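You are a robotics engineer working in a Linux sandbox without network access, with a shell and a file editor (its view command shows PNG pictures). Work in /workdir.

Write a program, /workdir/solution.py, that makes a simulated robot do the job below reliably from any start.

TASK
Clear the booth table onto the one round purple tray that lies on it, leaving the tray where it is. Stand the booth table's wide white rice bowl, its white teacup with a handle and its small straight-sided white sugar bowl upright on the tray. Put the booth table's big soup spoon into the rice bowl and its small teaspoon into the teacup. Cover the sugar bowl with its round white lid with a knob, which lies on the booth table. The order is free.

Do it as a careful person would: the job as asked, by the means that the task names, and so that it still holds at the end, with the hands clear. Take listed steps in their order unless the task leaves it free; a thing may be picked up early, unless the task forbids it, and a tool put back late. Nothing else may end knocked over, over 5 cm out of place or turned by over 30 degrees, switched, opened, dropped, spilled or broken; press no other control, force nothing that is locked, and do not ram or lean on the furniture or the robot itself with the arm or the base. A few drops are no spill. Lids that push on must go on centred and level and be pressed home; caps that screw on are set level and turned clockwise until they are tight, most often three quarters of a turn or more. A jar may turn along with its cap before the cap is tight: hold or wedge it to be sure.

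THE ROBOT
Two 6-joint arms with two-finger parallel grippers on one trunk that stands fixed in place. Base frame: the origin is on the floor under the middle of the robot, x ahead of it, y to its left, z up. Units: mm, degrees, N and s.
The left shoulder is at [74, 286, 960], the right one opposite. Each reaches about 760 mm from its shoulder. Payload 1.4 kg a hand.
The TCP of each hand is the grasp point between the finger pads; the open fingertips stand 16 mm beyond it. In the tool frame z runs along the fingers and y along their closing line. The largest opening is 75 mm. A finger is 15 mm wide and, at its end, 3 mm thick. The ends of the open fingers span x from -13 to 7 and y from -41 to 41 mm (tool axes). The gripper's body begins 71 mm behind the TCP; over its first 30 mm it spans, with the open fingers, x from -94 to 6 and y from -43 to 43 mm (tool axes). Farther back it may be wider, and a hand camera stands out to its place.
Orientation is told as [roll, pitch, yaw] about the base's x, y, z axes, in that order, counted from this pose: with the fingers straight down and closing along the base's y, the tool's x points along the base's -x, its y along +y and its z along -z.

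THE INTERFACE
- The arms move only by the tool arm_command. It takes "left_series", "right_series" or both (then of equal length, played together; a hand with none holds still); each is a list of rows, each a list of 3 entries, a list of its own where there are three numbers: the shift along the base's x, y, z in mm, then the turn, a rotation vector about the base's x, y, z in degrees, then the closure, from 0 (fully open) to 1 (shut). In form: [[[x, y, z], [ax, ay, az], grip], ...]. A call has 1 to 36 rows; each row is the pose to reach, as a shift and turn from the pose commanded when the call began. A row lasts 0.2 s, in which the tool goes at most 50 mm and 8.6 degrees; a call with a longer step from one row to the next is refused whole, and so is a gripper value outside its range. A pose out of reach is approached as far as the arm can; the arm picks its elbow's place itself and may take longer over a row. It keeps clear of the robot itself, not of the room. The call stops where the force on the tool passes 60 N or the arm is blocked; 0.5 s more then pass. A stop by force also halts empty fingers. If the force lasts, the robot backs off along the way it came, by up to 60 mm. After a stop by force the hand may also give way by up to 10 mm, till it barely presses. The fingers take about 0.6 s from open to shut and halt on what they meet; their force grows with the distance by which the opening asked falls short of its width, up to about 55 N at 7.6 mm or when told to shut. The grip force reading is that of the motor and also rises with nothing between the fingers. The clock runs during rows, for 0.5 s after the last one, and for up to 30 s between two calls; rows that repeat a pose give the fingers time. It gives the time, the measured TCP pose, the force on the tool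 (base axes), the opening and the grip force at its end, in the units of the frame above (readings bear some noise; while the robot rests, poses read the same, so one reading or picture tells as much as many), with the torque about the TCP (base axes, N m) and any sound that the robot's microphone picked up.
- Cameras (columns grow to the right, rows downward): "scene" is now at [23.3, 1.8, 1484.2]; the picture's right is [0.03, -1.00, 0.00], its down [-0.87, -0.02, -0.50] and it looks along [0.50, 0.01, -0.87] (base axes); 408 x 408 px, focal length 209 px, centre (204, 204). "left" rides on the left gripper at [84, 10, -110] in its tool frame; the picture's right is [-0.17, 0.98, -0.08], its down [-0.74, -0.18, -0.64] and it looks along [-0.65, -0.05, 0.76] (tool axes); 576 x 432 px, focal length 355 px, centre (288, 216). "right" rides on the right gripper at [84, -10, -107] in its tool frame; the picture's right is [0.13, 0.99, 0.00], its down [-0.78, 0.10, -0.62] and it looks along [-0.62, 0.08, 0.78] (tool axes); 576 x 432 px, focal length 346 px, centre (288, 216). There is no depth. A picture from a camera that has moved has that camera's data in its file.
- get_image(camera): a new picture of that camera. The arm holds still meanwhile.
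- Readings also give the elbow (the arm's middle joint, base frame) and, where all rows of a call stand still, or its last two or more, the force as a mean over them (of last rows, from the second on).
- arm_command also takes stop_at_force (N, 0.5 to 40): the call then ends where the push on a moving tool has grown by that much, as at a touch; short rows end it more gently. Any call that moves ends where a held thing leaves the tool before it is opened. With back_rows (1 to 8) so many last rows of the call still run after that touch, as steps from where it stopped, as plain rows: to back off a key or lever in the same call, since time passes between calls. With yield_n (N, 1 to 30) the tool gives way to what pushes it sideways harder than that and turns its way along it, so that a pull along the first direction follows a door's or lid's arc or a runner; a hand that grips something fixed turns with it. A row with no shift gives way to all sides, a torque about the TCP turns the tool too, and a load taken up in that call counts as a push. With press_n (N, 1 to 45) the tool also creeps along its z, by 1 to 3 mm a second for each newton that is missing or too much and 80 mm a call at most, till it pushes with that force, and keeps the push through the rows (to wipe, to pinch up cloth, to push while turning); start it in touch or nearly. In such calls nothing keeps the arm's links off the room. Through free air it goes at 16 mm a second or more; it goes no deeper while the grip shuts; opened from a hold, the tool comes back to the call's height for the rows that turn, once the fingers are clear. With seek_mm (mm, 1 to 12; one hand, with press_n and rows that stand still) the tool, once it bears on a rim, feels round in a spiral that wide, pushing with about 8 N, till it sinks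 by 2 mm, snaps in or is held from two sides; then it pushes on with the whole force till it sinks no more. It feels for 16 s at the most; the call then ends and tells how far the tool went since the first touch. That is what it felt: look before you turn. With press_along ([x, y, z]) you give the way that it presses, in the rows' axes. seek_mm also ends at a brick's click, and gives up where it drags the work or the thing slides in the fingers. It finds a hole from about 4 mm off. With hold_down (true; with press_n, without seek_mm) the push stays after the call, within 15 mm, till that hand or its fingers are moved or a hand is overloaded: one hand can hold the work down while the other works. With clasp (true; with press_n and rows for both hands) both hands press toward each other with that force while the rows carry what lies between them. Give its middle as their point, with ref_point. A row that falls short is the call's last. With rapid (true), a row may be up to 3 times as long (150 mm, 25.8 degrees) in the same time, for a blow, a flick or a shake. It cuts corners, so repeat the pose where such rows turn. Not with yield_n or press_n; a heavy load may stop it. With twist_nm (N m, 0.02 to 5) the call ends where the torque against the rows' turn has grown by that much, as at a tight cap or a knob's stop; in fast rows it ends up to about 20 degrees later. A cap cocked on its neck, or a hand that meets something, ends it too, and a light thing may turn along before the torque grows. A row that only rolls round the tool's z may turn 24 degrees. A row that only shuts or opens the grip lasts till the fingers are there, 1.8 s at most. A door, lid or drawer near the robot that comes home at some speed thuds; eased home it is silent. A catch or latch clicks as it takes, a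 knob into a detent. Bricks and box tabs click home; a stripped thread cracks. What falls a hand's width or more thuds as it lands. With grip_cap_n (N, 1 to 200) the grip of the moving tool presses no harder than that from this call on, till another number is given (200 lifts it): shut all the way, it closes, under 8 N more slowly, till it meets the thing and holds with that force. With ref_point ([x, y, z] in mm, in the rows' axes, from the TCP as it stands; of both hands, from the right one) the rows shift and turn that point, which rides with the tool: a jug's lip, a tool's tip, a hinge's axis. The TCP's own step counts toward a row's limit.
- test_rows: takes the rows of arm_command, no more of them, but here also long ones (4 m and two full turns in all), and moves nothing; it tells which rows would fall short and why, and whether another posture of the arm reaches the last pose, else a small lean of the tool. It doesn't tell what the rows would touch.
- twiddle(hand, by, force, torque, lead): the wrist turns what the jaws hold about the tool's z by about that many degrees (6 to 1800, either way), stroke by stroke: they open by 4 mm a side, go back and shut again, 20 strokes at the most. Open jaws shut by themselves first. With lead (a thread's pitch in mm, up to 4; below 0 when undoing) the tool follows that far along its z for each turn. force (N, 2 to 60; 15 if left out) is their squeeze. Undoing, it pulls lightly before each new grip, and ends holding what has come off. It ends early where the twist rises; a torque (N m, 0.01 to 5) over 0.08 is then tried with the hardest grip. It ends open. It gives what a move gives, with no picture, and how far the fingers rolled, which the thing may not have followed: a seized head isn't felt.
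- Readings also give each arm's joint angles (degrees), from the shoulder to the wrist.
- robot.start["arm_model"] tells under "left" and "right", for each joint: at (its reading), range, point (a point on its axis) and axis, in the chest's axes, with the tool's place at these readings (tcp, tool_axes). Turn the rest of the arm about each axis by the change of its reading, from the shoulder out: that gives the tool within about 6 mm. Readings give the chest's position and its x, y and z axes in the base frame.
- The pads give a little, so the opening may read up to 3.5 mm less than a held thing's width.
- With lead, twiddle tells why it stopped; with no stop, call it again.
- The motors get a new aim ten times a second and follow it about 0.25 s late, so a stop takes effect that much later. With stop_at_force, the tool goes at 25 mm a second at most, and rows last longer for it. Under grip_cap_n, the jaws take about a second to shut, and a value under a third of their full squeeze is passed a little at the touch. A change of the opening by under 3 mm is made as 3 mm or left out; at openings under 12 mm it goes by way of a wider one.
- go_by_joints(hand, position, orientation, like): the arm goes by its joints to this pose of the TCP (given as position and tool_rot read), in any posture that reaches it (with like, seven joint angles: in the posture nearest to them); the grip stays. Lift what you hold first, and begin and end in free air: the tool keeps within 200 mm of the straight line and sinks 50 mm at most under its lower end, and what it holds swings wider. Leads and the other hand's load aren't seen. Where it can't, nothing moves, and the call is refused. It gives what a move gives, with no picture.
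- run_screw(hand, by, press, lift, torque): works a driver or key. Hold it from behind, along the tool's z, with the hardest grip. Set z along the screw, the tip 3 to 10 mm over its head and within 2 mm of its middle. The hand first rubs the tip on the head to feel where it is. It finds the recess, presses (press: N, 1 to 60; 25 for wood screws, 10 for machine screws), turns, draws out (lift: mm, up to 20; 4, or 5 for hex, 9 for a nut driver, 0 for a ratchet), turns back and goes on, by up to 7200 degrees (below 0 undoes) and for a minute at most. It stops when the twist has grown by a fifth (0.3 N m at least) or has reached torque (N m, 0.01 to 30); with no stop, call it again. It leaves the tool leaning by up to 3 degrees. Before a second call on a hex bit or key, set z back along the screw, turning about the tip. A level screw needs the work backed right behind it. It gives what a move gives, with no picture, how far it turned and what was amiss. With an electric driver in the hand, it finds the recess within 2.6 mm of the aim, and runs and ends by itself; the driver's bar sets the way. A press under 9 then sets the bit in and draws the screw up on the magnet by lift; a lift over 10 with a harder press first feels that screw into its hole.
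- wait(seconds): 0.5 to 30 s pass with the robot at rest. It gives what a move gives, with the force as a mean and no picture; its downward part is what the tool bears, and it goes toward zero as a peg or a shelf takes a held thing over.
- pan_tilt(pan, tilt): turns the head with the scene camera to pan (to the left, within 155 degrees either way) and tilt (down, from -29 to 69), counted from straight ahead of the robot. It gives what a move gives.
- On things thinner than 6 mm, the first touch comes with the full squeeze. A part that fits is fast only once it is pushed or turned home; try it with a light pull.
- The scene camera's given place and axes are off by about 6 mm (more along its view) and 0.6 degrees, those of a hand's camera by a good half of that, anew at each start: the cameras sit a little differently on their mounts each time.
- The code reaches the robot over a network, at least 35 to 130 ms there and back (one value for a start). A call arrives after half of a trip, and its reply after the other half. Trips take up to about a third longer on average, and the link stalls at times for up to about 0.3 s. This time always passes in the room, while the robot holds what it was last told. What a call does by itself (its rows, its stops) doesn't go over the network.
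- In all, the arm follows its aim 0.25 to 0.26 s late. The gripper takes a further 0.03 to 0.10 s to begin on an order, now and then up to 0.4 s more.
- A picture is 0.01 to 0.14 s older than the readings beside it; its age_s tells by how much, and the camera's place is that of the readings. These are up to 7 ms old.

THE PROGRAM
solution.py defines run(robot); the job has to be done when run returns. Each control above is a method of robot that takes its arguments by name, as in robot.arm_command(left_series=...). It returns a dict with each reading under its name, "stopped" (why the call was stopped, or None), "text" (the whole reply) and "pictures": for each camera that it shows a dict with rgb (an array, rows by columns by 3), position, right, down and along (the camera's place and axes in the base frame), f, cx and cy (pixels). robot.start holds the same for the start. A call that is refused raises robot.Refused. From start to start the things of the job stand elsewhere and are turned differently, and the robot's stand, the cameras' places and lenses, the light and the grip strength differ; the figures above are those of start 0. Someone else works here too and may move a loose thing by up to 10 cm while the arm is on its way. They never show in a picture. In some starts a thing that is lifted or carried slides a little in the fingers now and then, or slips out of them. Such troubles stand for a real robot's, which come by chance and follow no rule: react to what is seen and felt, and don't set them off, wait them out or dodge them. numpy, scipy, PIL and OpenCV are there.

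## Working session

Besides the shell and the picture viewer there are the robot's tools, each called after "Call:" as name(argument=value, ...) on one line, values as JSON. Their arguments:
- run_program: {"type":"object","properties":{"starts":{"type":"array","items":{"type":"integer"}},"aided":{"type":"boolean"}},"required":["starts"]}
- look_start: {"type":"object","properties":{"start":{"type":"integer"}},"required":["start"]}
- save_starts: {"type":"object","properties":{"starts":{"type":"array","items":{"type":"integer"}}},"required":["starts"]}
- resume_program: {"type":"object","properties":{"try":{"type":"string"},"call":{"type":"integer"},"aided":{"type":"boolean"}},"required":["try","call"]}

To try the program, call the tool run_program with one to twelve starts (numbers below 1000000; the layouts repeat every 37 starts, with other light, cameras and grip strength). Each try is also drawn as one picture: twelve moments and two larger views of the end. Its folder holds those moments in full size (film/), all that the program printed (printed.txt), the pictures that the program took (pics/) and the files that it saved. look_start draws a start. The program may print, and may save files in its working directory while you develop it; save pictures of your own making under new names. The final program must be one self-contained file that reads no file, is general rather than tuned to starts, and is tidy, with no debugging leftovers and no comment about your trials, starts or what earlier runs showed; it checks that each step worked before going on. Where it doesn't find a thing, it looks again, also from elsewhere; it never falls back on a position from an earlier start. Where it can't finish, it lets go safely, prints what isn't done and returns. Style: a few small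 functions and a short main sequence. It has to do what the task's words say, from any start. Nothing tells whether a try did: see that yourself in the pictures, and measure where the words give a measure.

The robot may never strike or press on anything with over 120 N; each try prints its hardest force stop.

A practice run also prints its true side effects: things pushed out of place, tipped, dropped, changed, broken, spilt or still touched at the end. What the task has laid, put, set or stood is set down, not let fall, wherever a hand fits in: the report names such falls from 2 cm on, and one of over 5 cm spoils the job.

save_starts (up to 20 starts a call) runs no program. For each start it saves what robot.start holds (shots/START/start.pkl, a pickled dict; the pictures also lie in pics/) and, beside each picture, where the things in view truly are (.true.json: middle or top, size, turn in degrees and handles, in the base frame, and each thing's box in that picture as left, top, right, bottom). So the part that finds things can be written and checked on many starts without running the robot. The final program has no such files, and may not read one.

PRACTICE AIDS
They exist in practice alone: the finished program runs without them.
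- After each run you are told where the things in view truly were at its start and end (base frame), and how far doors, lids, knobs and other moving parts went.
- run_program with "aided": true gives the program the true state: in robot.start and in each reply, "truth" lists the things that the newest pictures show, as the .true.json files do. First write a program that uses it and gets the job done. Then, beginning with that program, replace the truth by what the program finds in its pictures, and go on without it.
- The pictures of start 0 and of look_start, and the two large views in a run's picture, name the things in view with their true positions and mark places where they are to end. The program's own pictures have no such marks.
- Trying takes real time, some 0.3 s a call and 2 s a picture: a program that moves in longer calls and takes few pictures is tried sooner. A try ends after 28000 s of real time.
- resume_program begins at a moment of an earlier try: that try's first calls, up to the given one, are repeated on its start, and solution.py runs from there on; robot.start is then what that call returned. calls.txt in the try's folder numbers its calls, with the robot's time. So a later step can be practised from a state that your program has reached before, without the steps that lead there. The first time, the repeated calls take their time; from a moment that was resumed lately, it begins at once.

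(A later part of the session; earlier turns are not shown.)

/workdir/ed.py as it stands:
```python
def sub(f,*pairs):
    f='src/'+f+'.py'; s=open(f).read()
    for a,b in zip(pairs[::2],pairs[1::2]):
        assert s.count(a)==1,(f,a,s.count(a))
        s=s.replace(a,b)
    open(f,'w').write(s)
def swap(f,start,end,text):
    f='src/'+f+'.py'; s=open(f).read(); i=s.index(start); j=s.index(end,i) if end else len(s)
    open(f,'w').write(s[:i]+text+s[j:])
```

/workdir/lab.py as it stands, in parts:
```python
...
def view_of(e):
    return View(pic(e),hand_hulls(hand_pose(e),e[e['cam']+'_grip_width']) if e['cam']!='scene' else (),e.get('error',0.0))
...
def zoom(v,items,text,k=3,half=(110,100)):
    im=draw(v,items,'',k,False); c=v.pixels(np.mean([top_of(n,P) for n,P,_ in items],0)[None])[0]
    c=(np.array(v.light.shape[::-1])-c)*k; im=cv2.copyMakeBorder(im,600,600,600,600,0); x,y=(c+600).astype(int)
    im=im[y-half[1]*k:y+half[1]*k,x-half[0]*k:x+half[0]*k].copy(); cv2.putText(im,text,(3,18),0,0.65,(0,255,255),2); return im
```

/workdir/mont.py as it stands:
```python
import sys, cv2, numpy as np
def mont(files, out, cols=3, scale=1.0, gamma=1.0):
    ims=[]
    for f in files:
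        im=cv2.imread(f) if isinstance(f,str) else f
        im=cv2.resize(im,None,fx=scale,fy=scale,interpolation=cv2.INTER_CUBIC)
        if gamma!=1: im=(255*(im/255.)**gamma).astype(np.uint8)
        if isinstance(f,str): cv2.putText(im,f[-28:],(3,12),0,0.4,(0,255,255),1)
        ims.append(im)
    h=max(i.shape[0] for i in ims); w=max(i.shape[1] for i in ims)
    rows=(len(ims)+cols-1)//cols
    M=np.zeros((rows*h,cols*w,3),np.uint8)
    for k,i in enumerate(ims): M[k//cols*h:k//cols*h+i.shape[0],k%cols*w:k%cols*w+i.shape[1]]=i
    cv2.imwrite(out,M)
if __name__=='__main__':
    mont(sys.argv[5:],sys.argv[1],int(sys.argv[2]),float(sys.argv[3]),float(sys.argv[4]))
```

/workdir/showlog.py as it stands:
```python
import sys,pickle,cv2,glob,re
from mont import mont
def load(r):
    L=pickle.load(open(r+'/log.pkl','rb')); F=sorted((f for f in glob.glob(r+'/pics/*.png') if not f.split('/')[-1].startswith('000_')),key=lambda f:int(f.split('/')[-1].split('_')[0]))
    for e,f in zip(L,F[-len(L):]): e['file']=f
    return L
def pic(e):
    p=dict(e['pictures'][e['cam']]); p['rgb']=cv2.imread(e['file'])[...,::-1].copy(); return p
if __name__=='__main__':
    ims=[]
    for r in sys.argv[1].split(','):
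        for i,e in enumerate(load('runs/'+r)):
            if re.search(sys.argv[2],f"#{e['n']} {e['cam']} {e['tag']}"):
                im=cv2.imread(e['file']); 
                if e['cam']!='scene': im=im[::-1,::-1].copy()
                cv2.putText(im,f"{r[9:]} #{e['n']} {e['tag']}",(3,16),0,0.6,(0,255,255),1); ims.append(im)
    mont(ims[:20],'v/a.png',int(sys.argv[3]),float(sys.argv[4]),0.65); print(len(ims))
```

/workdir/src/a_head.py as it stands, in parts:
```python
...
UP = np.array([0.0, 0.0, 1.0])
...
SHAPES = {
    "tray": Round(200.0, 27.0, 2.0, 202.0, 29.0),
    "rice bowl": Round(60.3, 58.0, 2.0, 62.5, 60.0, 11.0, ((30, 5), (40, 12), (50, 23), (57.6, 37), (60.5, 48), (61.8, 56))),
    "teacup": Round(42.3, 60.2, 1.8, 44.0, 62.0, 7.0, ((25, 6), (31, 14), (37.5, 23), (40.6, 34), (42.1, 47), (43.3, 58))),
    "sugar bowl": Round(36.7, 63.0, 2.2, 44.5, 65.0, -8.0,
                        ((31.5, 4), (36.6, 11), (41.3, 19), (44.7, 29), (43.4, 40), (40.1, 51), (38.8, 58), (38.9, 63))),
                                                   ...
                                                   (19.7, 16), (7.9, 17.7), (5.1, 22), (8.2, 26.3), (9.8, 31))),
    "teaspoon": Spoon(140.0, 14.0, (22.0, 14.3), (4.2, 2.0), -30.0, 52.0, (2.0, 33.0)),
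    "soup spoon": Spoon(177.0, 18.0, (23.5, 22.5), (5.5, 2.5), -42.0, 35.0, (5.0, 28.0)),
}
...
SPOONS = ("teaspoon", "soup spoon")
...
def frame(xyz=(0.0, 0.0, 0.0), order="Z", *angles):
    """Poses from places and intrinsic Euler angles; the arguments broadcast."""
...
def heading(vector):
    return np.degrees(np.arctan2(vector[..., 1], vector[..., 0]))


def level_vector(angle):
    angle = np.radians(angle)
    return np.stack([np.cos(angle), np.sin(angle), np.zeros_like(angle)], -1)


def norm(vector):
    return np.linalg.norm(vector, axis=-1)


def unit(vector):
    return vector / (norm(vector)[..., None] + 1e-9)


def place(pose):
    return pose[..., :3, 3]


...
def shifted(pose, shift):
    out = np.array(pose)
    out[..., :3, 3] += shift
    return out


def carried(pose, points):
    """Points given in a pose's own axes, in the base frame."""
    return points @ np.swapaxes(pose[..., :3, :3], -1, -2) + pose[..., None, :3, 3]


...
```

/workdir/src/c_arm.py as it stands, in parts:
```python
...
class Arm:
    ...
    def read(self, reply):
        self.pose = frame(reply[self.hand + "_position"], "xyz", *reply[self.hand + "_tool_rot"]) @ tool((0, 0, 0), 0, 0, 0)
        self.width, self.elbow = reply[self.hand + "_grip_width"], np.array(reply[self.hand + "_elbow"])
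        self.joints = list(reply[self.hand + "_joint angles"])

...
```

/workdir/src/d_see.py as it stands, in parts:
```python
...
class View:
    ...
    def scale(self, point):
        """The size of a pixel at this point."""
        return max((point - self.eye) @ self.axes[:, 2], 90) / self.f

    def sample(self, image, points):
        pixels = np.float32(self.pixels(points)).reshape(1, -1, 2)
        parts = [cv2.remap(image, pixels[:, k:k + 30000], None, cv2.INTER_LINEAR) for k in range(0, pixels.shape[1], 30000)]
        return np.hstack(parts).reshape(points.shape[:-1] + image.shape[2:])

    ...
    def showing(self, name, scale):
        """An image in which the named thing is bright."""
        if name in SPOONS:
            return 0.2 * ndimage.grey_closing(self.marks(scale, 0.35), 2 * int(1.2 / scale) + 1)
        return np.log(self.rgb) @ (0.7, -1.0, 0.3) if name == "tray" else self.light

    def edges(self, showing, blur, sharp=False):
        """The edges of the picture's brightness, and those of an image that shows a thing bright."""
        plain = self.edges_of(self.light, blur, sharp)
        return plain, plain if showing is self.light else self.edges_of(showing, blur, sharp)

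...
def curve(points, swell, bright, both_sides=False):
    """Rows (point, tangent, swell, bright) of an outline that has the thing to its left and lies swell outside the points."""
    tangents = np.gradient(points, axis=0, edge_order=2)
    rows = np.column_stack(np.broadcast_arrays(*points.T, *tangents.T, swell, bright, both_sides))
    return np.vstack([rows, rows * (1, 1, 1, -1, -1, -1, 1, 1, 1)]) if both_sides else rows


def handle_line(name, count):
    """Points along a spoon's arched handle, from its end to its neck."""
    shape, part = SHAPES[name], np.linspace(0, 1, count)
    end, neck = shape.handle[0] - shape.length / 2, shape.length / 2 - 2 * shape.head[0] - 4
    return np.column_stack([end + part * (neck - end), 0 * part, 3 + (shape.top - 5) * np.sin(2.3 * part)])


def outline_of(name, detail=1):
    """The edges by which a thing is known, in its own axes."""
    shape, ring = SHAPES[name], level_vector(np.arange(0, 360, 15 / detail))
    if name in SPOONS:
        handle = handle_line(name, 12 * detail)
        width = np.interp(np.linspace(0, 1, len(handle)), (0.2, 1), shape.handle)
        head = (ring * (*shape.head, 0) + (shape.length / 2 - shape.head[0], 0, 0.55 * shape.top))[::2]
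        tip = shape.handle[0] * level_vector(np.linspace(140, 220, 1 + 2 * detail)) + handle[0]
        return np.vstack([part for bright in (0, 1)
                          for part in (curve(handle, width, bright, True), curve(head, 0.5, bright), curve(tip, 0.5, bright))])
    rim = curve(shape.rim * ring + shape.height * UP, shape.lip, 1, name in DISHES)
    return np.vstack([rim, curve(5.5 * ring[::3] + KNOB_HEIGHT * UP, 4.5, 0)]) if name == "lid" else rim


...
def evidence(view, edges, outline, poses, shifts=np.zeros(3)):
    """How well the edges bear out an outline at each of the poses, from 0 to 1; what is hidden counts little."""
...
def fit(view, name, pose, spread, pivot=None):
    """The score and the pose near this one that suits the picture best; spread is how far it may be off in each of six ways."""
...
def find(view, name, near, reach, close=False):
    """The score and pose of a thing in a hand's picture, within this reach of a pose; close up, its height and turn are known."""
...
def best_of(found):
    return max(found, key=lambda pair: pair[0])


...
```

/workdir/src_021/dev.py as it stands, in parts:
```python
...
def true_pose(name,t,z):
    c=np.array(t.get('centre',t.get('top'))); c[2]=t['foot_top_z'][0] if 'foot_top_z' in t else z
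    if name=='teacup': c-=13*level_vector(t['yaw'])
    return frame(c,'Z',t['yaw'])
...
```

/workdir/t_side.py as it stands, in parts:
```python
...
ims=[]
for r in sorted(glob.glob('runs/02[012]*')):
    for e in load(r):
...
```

View /workdir/v/a.png

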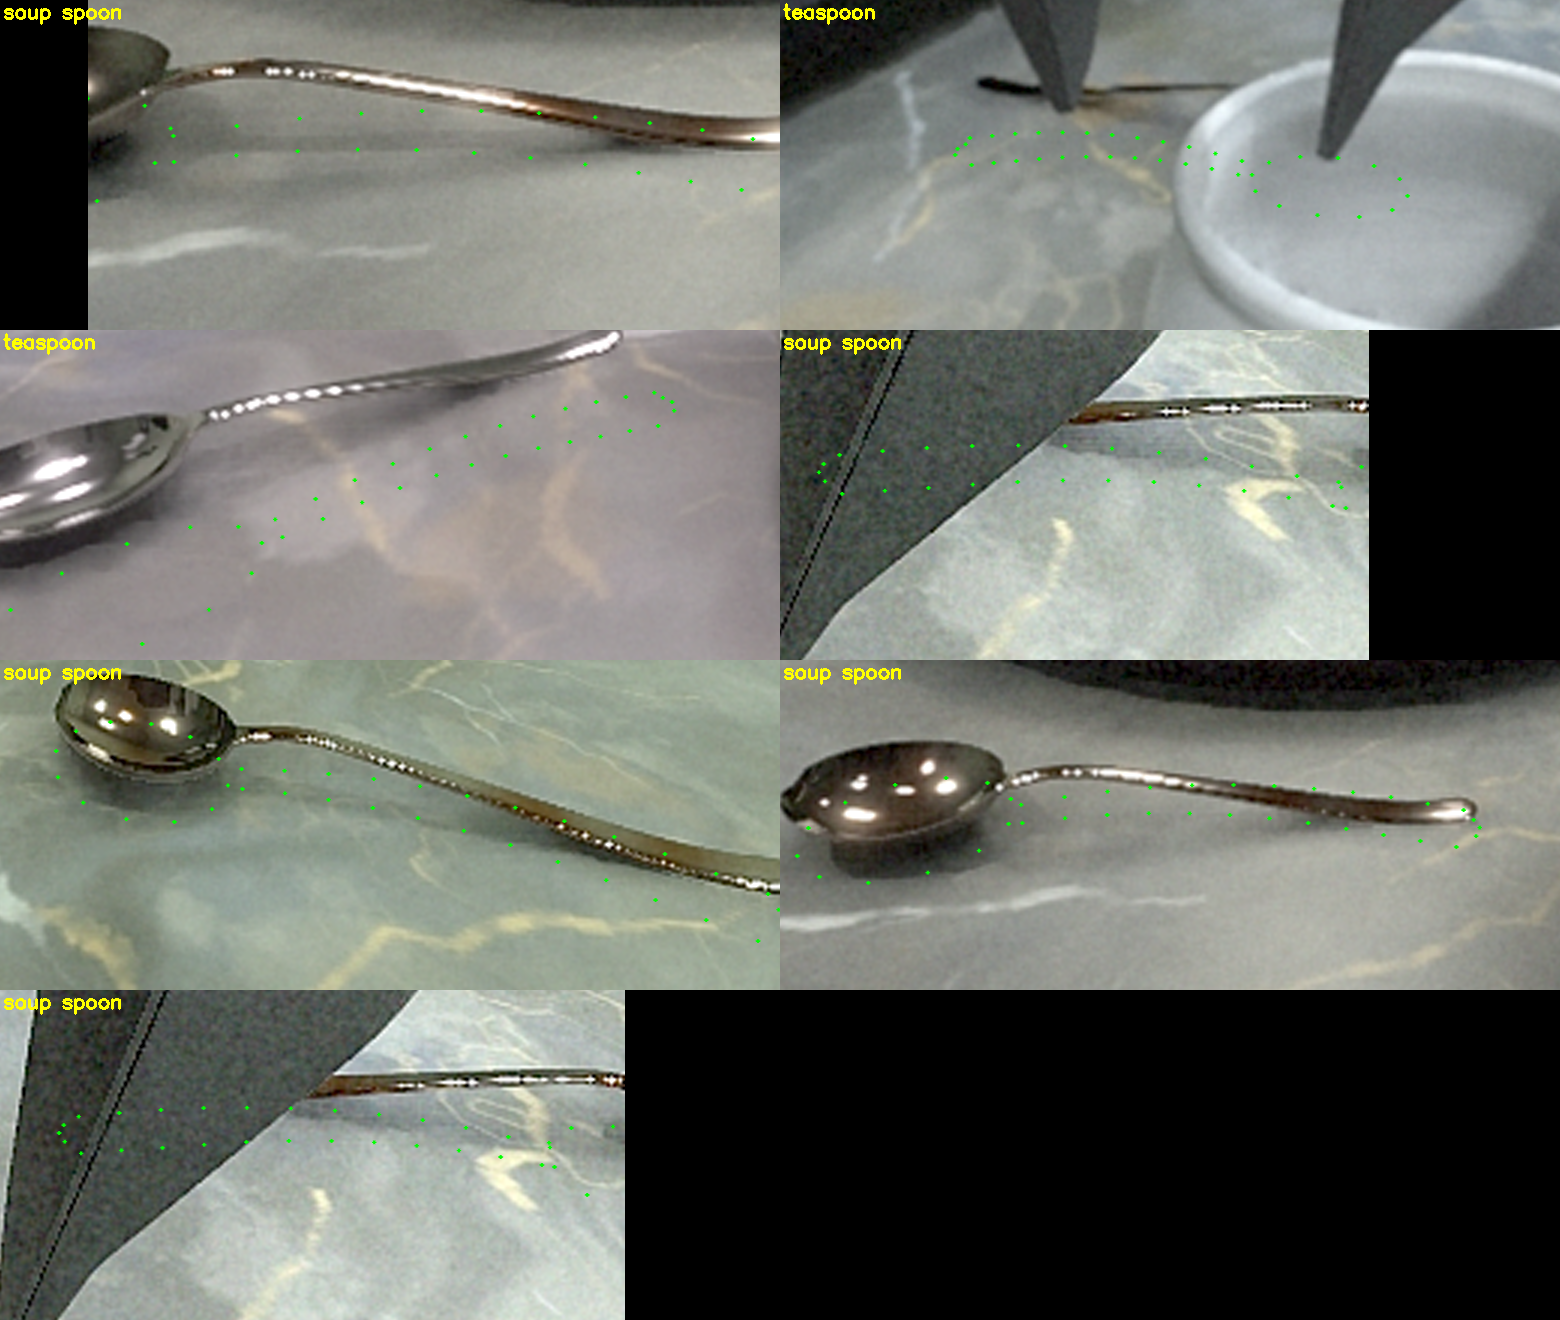

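```bash
cd /workdir && cat > t_sfit.py <<'EOF'
from lab import *
from scipy import optimize
name=sys.argv[1]; shape=SHAPES[name]; k=shape.top/18
X=np.r_[k*np.array([5,2,5,11.5,16.5,13,11,16]),shape.handle[0],shape.handle[0],np.mean(shape.handle),shape.handle[1],shape.handle[1],*shape.head]
def outline_of(n,detail=1,x=None):
    x=X if x is None else x
    ring=level_vector(np.arange(0,360,15/detail)); part=np.linspace(0,1,12*detail)
    end,neck=shape.handle[0]-shape.length/2,shape.length/2-2*shape.head[0]-4
    handle=np.column_stack([end+part*(neck-end),0*part,interpolate.CubicSpline(np.linspace(0,1,6),x[:6])(part)])
    width=np.interp(part,np.linspace(0,1,5),x[8:13])
    head=(ring*(x[13],x[14],0)+(shape.length/2-x[13],0,0))[::2]; head[:,2]=np.interp(ring[::2,0],(-1,1),x[6:8])
    tip=shape.handle[0]*level_vector(np.linspace(140,220,1+2*detail))+handle[0]
    return np.vstack([p for b in (0,1) for p in (curve(handle,width,b,True),curve(head,0.5,b),curve(tip,0.5,b))])
D=[]
for r in sorted(glob.glob('runs/02[012]*')):
    for e in load(r):
        t=e['T'].get(name)
        if e['cam']=='scene' or not t or t['centre'][2]>790 or t['tilt']>2: continue
        for n,P,s,w in e['found']:
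            if n==name and w=='observe' and P[2,3]<790 and norm(place(P)[:2]-t['centre'][:2])<35 and s>0.35: D.append([view_of(e),P,s])
D=sorted(D,key=lambda d:-unit(place(d[1])-d[0].eye)[2]); D=D[:22]+D[22::4]
print(len(D),np.mean([d[2] for d in D]))
for it in range(5):
    E=[]
    for d in D:
        v=d[0]; c=[fit(v,name,shifted(d[1],z*UP),(4,2,4,0,1.5,2) if it==0 else (2,1,2,0,1,1)) for z in ((0,5) if it==0 else (0,))]
        d[2],d[1]=best_of(c); sc=v.scale(place(d[1])); b=np.clip(1/sc,0.7,1.2); E.append((v.edges(v.showing(name,sc),b,True),np.hypot(b,0.6)*sc))
    def f(x):
        o=outline_of(name,3,x); tot=0
        for (v,P,s),(ed,bl) in zip(D,E):
            q=o.copy(); q[:,6]=np.where(q[:,8],(q[:,6]**4+bl**4)**.25,q[:,6]); tot+=evidence(v,ed,q,P)
        return tot/len(D)
    for j in range(len(X)):
        c=[X+dx*np.eye(len(X))[j] for dx in ((-2,-1,-.4,0,.4,1,2) if j<8 else (-.8,-.3,0,.3,.8))]; X=max(c,key=f)
    print(it,'%.3f'%np.mean([d[2] for d in D]),'pitch %.1f'%np.mean([np.degrees(d[1][2,0]) for d in D]),X,flush=True)
mont([zoom(v,[(name,P,(0,255,0))],'%.2f'%s,2,(110,110)) for v,P,s in D[:24:3]],'v/%s.png'%name[:3],4)
EOF
(python3 t_sfit.py teaspoon > s0.txt &) ; python3 t_sfit.py "soup spoon"; sleep 20; cat s0.txt
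```

```text
31 0.543511025923749
0 0.547 pitch 0.7 [ 3.   4.   7.  13.5 15.5 13.   9.  14.   5.8  5.8  4.3  2.8  2.8 23.5 21.7]
1 0.545 pitch 0.9 [ 3.   6.   9.  14.5 15.5 13.4  9.4 12.   5.8  5.5  4.3  2.8  2.8 23.8 22. ]
2 0.545 pitch 1.0 [ 3.   8.  10.  14.5 15.9 13.4  9.8 10.   5.8  5.5  4.3  2.8  2.8 23.5 22.3]
3 0.545 pitch 1.1 [ 3.   9.  10.4 14.5 15.5 13.  10.2 10.   5.8  5.5  4.3  2.8  2.8 23.5 22.3]
4 0.545 pitch 1.2 [ 3.   9.  10.4 14.5 15.5 13.  10.2 10.   5.8  5.5  4.3  2.8  2.8 23.5 22.3]
31 0.5223739919338537
0 0.526 pitch 0.3 [ 2.9  3.6  5.9 10.9 12.4 11.1  7.6 10.4  4.2  4.2  3.1  2.3  2.  22.  14. ]
1 0.521 pitch 0.4 [ 2.9  5.6  7.9 10.9 12.  11.1  8.   8.4  4.2  4.2  3.1  2.   2.  22.  14. ]
2 0.522 pitch 0.4 [ 2.9  6.6  8.3 10.9 12.4 11.1  8.   7.4  4.2  4.2  3.1  2.3  2.  22.  14. ]
3 0.523 pitch 0.4 [ 2.9  7.   8.3 10.9 12.  11.1  8.   7.4  4.2  4.2  3.1  2.3  2.  22.  14. ]
4 0.522 pitch 0.4 [ 2.9  6.6  8.3 10.9 12.  10.1  8.   7.4  4.2  4.2  3.1  2.3  2.  22.  14. ]
```

View /workdir/v/sou.png

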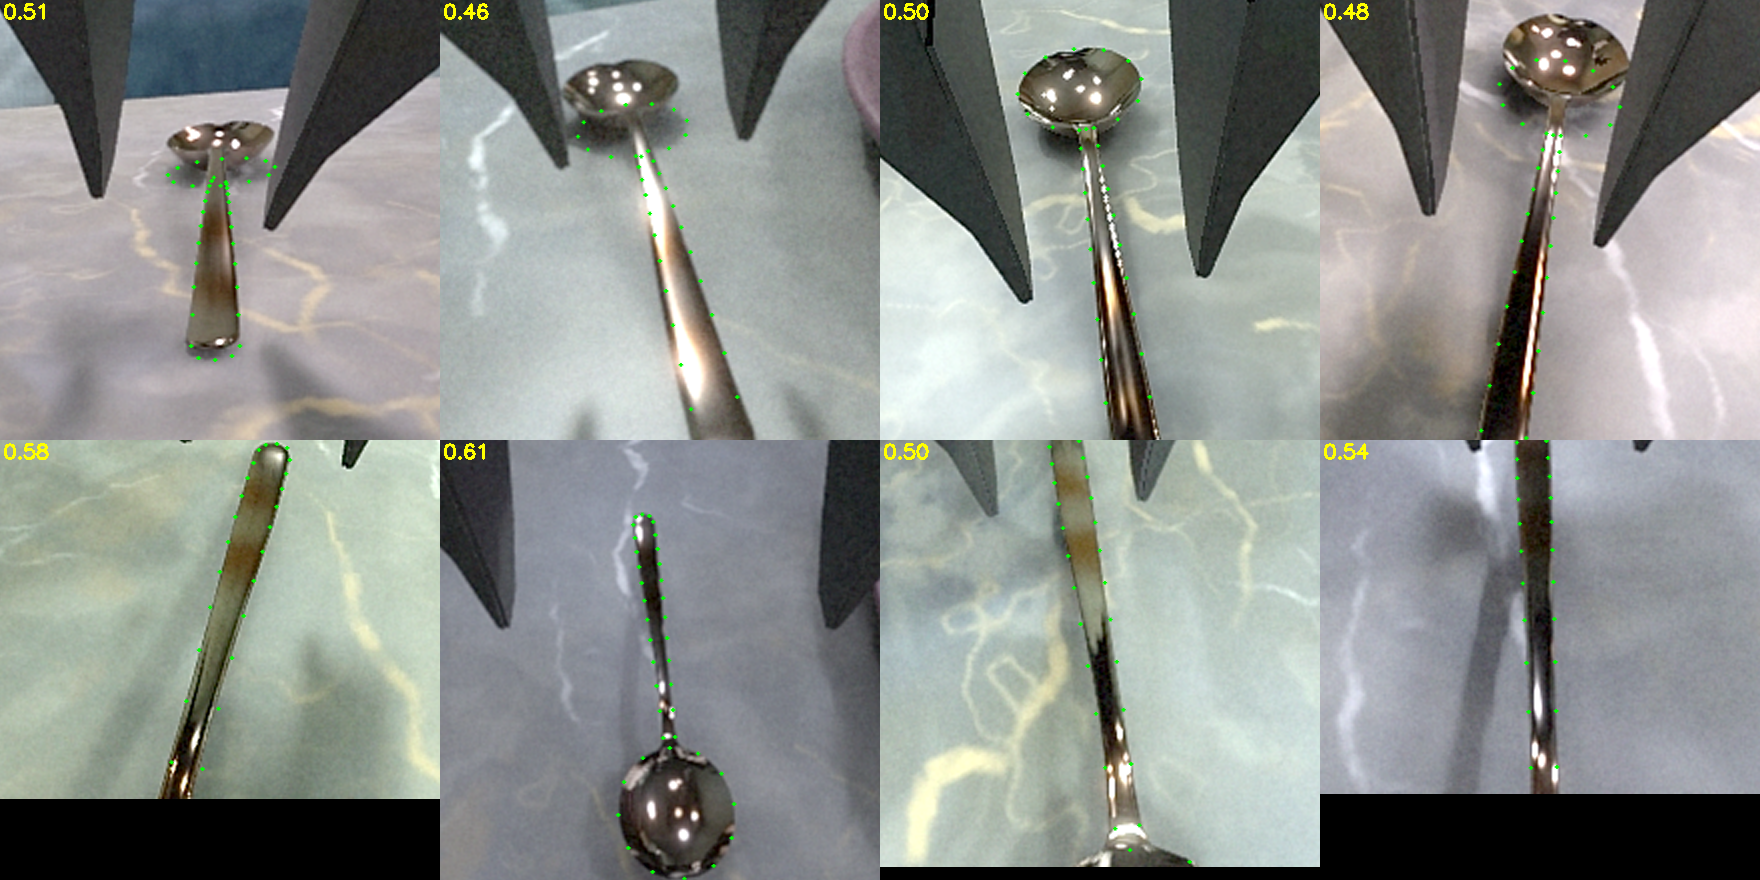

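```bash
cd /workdir && python3 - <<'EOF'
s=open('t_sfit.py').read()
i=s.index("D=[]"); j=s.index("for it in range(5)")
s=s[:i]+'''D=[]
for r in sorted(glob.glob('runs/0[12]*')):
    try: L=load(r)
    except Exception: continue
    for e in L:
        t=e['T'].get(name)
        if e['cam']=='scene' or not t or t['centre'][2]>790 or t['tilt']>2: continue
        p=e['pictures'][e['cam']]; P=true_pose(name,t,0); d=place(P)-p['position']; u=unit(d)
        if norm(d)<400 and u[2]>-0.8 and abs(u@P[:3,0])<0.5 and u@np.array(p['along'])>0.78: D.append((norm(d)*(0.3-u[2]),e,P))
C=[]
for _,e,P in sorted(D,key=lambda a:a[0])[:60]:
    v=view_of(e)
    if v.sample(v.shown,carried(P,outline_of(name)[:,:3])).mean()<0.9 or len(C)>=14: continue
    s,Q=find(v,name,P,30,True)
    if s>0.33: C.append([v,Q,s])
D=C; print(len(D),np.mean([d[2] for d in D]))
'''+s[j:].replace("D[:24:3]","D[:12]").replace("2,(110,110)","2,(130,70)").replace("name[:3],4","name[:3],3")
open('t_sfit.py','w').write(s)
EOF
(python3 t_sfit.py teaspoon > s0.txt &) ; python3 t_sfit.py "soup spoon"; sleep 20; cat s0.txt
```

```text
3 0.4043626196845114
0 0.408 pitch 0.2 [ 4.6  4.   3.  13.5 16.1 14.   9.  14.   5.2  5.8  4.3  2.5  2.8 23.5 21.7]
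1 0.408 pitch 0.0 [ 4.2  4.4  4.  13.9 15.7 14.4  8.6 12.   4.4  6.1  4.3  2.2  2.8 23.8 22. ]
2 0.406 pitch 0.2 [ 4.6  4.8  4.  13.9 15.7 14.4  8.2 11.   3.6  6.1  4.3  2.2  2.8 23.5 22.3]
3 0.405 pitch 0.3 [ 5.   5.2  4.  13.9 15.7 14.4  8.6 10.6  3.6  6.1  4.3  2.2  2.8 23.5 22.3]
4 0.405 pitch 0.3 [ 4.6  4.8  6.  14.3 15.7 14.   9.  10.2  2.8  5.8  4.6  2.2  2.8 23.5 22.3]
1 0.38889804585230614
0 0.389 pitch -1.0 [ 5.9  3.6  1.9 10.9 12.4 10.5  6.6 10.4  3.9  3.4  2.8  1.2  2.8 21.7 14. ]
1 0.390 pitch -0.9 [ 5.5  4.   2.9 11.3 14.4 11.5  6.2  8.4  3.9  3.4  2.5  0.9  3.6 22.  13.7]
2 0.389 pitch -0.9 [ 5.9  4.   3.3 10.9 14.  11.5  7.2  7.4  3.9  3.4  2.5  0.9  3.6 22.  13.7]
3 0.389 pitch -0.9 [ 5.9  4.   3.3 10.9 14.  11.5  7.6  7.4  3.9  3.4  2.5  0.9  3.6 22.  13.4]
4 0.388 pitch -0.9 [ 5.9  4.   3.3 11.3 14.  11.5  8.   7.4  3.9  3.4  2.5  1.2  3.6 21.7 13.4]
```

View /workdir/v/sou.png

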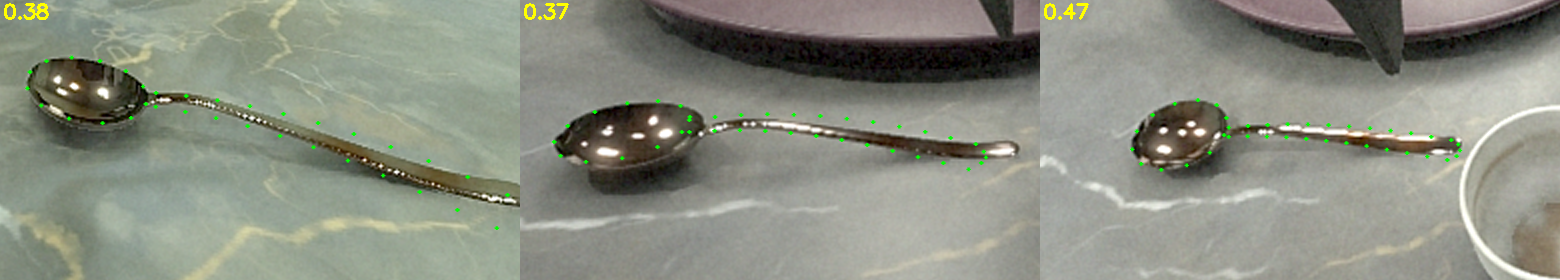

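```bash
cd /workdir && cat > e24.py <<'EOF'
from ed import *
sub('d_see',
'''    return np.column_stack([end + part * (neck - end), 0 * part, 3 + (shape.top - 5) * np.sin(2.3 * part)])
''','''    rise = np.interp(part, np.linspace(0, 1, 6), (0.17, 0.14, 0.35, 0.68, 0.92, 0.8))
    return np.column_stack([end + part * (neck - end), 0 * part, shape.top * rise])
''','0.55 * shape.top','0.72 * shape.top')
EOF
cat > t_s2.py <<'EOF'
from lab import *
R=[];ims=[]
for r in sorted(glob.glob('runs/02[12]*')):
    prev={}
    for e in load(r):
        for n,P,s,w in e['found']:
            t=e['T'].get(n)
            if e['cam']=='scene' or n not in SPOONS or not t or t['centre'][2]>790 or t['tilt']>2: continue
            if w=='observe' and P[2,3]<790 and norm(place(P)[:2]-t['centre'][:2])<35 and s>0.25:
                v=view_of(e); close=e[e['cam']+'_grip_width']<60
                if close and n in prev: s2,Q=find(v,n,frame(place(prev[n]),'Z',heading(prev[n][:3,0])),24,True)
                elif unit(place(P)-v.eye)[2]>-0.9: s2,Q=find(v,n,frame(place(P)),24)
                else: prev[n]=P; continue
                prev[n]=Q; T=true_pose(n,t,0)
                print(r[5:],e['n'],n[:3],int(close),'%.2f'%unit(place(P)-v.eye)[2],'%.2f %.2f'%(s,s2),(place(P)-place(T))@T[:3,:3],(place(Q)-place(T))@T[:3,:3]); R.append((s,s2))
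                ims.append((-unit(place(P)-v.eye)[2],zoom(v,[(n,Q,(0,255,0))],'%.2f'%s2,2,(110,110))))
print(np.mean(R,0)*100); mont([i for _,i in sorted(ims,key=lambda a:a[0])[:8]],'v/a.png',4)
EOF
python3 e24.py; python3 t_s2.py
```

```text
021_start15 214 tea 1 -0.93 0.60 0.60 [-7.1  3.  -4.3] [-7.   2.9 -4.6]
021_start15 285 sou 0 -0.86 0.64 0.64 [-4.4 -0.7  1.8] [-4.4 -0.6  0.2]
021_start15 287 sou 1 -0.82 0.58 0.60 [-9.  -1.9 -4. ] [-13.4  -2.5  -4.6]
021_start15 316 sou 1 -0.95 0.56 0.58 [-8.   1.6 -8.9] [-4.8  1.6 -6.9]
021_start19 143 tea 0 -0.74 0.54 0.54 [-20.7  14.1  12.7] [-14.9  13.9  17.4]
021_start19 145 tea 1 -0.62 0.43 0.42 [-14.4   9.1  15.2] [ 4.5  9.8 27.8]
021_start19 164 tea 0 -0.74 0.54 0.53 [-15.5  11.8  18.1] [-22.9  12.3   6.6]
021_start19 166 tea 1 -0.63 0.47 0.42 [-4.9  9.5 21.4] [-17.    8.9  11. ]
021_start19 237 sou 1 -0.81 0.45 0.50 [14.   6.6  5.5] [20.8  6.6 -4.2]
021_start19 282 sou 1 -0.95 0.55 0.58 [-13.2   7.8   1.1] [-13.3   7.4   4.9]
021_start20 164 tea 1 -0.94 0.48 0.49 [  3.1 -14.1  -9.5] [  4.3 -14.   -6.4]
021_start20 185 tea 1 -0.71 0.49 0.49 [ 8.1 -6.9 -8.6] [ 6.7 -6.7 -7.6]
021_start20 298 sou 1 -0.90 0.56 0.56 [-1.5 -8.5 -9.3] [ 0.7 -8.7 -7.2]
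021_start38 137 tea 1 -0.99 0.51 0.51 [-1.6 -2.3 -6.4] [-1.8 -2.4 -7.4]
021_start38 169 tea 1 -0.92 0.39 0.39 [ -0.1 -11.8   9. ] [  0.8 -11.5  10.4]
021_start38 210 sou 1 -0.70 0.47 0.50 [-0.5 -3.1  0.4] [ 0.4 -3.1 -0.3]
021_start47 132 tea 1 -1.00 0.49 0.49 [-5.6 -7.6 -2.5] [-5.6 -7.7 -3.7]
021_start47 204 sou 1 -0.91 0.48 0.47 [-10.   -6.2  -5.6] [-6.9 -6.1 -3.2]
021_start9 170 tea 1 -0.73 0.49 0.50 [1.5 2.7 0.4] [ 1.4  2.5 -0.7]
021_start9 302 sou 1 -0.95 0.48 0.50 [-4.4  0.7 -6.6] [-5.2  1.4 -9.6]
022_start21 134 tea 1 -0.88 0.54 0.54 [ -5.6  -0.4 -11.2] [ -4.9  -0.4 -10.6]
022_start21 170 sou 0 -0.75 0.45 0.51 [-4.6  2.1  1.2] [-2.2 -1.5 -4.6]
022_start21 172 sou 1 -0.56 0.47 0.44 [  2.5  -3.8 -14.9] [ -4.2  -4.1 -15.9]
022_start24 202 tea 1 -0.88 0.39 0.39 [-2.4 -3.4 -8.8] [-0.8 -3.3 -7.4]
022_start24 237 sou 0 -0.60 0.48 0.47 [10.   7.1 -4.4] [3.8 7.2 1.1]
022_start24 239 sou 1 -0.33 0.52 0.52 [6.3 4.7 0.2] [-6.6  4.1  3.7]
022_start24 260 sou 0 -0.90 0.55 0.58 [-7.6  0.  -0.1] [-6.6 -1.2 -4.8]
022_start24 262 sou 1 -0.63 0.44 0.46 [ 1.5  2.7 -6.1] [-2.   2.9 -4.2]
022_start24 293 sou 0 -0.82 0.57 0.60 [10.3  8.   2.2] [9.3 7.5 0.7]
022_start24 295 sou 1 -0.72 0.48 0.48 [ 7.   3.2 -9.5] [ 4.8  3.2 -8.1]
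022_start26 148 tea 1 -0.95 0.52 0.52 [-7.4  4.4 -8.7] [-7.3  4.4 -9.3]
022_start26 186 sou 1 -0.98 0.50 0.51 [ 1.3  0.3 -1.8] [ 1.1 -0.2 -5.1]
022_start43 166 tea 1 -0.99 0.43 0.43 [-3.6  0.6  1.7] [-3.8  0.5  0.3]
022_start43 242 sou 1 -0.91 0.50 0.50 [-0.  -0.6 -7.9] [ 0.8 -0.6 -6.6]
022_start44 240 sou 0 -0.56 0.55 0.55 [ 6.  14.3 -4.2] [-1.2 13.7 -0.5]
022_start44 242 sou 1 -0.40 0.55 0.56 [ 2.6  9.  -0.6] [-5.8  8.4  2.2]
022_start50 145 tea 1 -0.99 0.44 0.43 [-1.9  2.7 -7.8] [-2.3  2.7 -8.8]
022_start50 213 sou 0 -0.89 0.61 0.62 [-9.5  3.7  4.2] [-9.7  3.9  2.6]
022_start50 215 sou 1 -0.92 0.51 0.56 [-15.8   3.7 -10.4] [-19.1   2.9   1.9]
[50.5 51.2]
```

View /workdir/v/a.png

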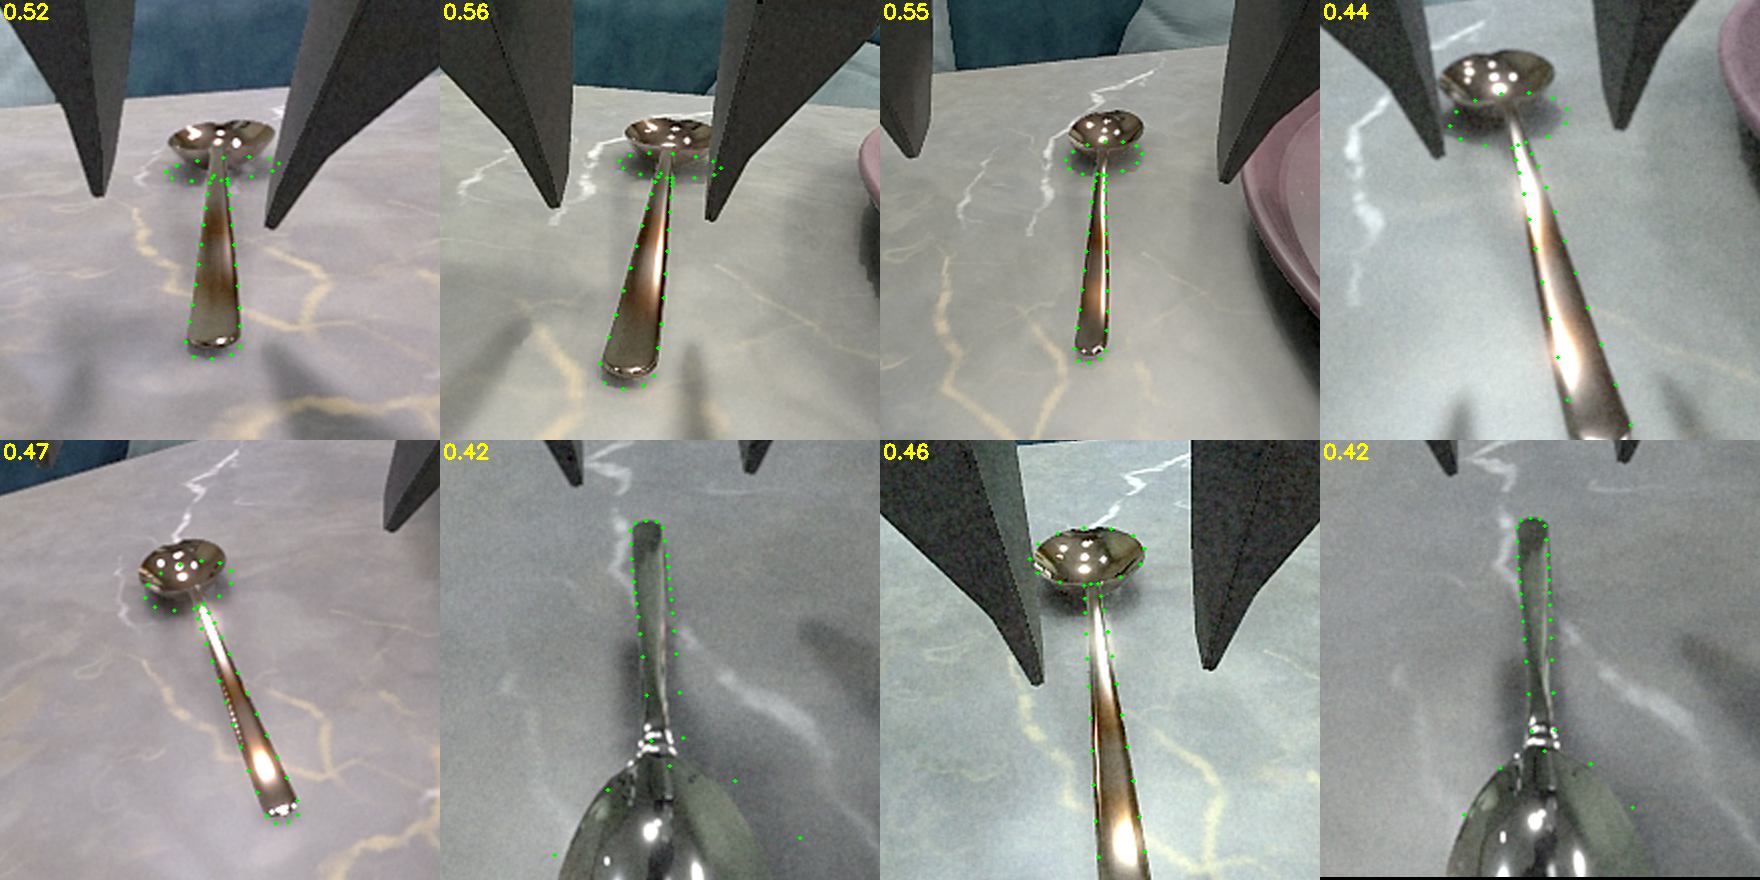

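```bash
cd /workdir && python3 - <<'EOF'
from ed import *
sub('d_see',"0, 0.72 * shape.top))[::2]","0, 0.72 * shape.top))")
sub('d_see',"head = (ring * (*shape.head, 0) + (shape.length / 2 - shape.head[0], 0, 0.72 * shape.top))","head = ring * (*shape.head, 0) + (shape.length / 2 - shape.head[0], 0, 0.72 * shape.top)")
sub('a_head',"(23.5, 22.5), (5.5, 2.5)","(23.5, 22.2), (5.9, 2.6)","(22.0, 14.3), (4.2, 2.0)","(22.0, 14.0), (4.3, 2.0)")
EOF
python3 t_s2.py | awk '$5>-0.8 || NF<4'
```

```text
021_start19 143 tea 0 -0.74 0.54 0.52 [-20.7  14.1  12.7] [-14.7  14.   17.5]
021_start19 145 tea 1 -0.62 0.43 0.37 [-14.4   9.1  15.2] [-8.7  9.9 19.1]
021_start19 164 tea 0 -0.74 0.54 0.51 [-15.5  11.8  18.1] [-17.9  12.   15. ]
021_start19 166 tea 1 -0.63 0.47 0.42 [-4.9  9.5 21.4] [-6.2  9.5 19.5]
021_start20 185 tea 1 -0.71 0.49 0.49 [ 8.1 -6.9 -8.6] [ 8.  -6.8 -9.1]
021_start38 210 sou 1 -0.70 0.47 0.49 [-0.5 -3.1  0.4] [10.5 -3.5 -8.2]
021_start9 170 tea 1 -0.73 0.49 0.49 [1.5 2.7 0.4] [ 3.7  2.1 -3.6]
022_start21 170 sou 0 -0.75 0.45 0.52 [-4.6  2.1  1.2] [-1.3 -2.  -6. ]
022_start21 172 sou 1 -0.56 0.47 0.44 [  2.5  -3.8 -14.9] [ 10.5  -5.6 -22.8]
022_start24 237 sou 0 -0.60 0.48 0.52 [10.   7.1 -4.4] [8.2 7.5 4.6]
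022_start24 239 sou 1 -0.33 0.52 0.47 [6.3 4.7 0.2] [1.2 4.7 0.7]
022_start24 262 sou 1 -0.63 0.44 0.47 [ 1.5  2.7 -6.1] [ 2.4  2.4 -8.8]
022_start24 295 sou 1 -0.72 0.48 0.44 [ 7.   3.2 -9.5] [ 8.3  3.6 -0.7]
022_start44 240 sou 0 -0.56 0.55 0.52 [ 6.  14.3 -4.2] [-1.2 13.5 -0.5]
022_start44 242 sou 1 -0.40 0.55 0.51 [ 2.6  9.  -0.6] [ 0.1  9.1 -0.6]
[50.5 48.3]
```

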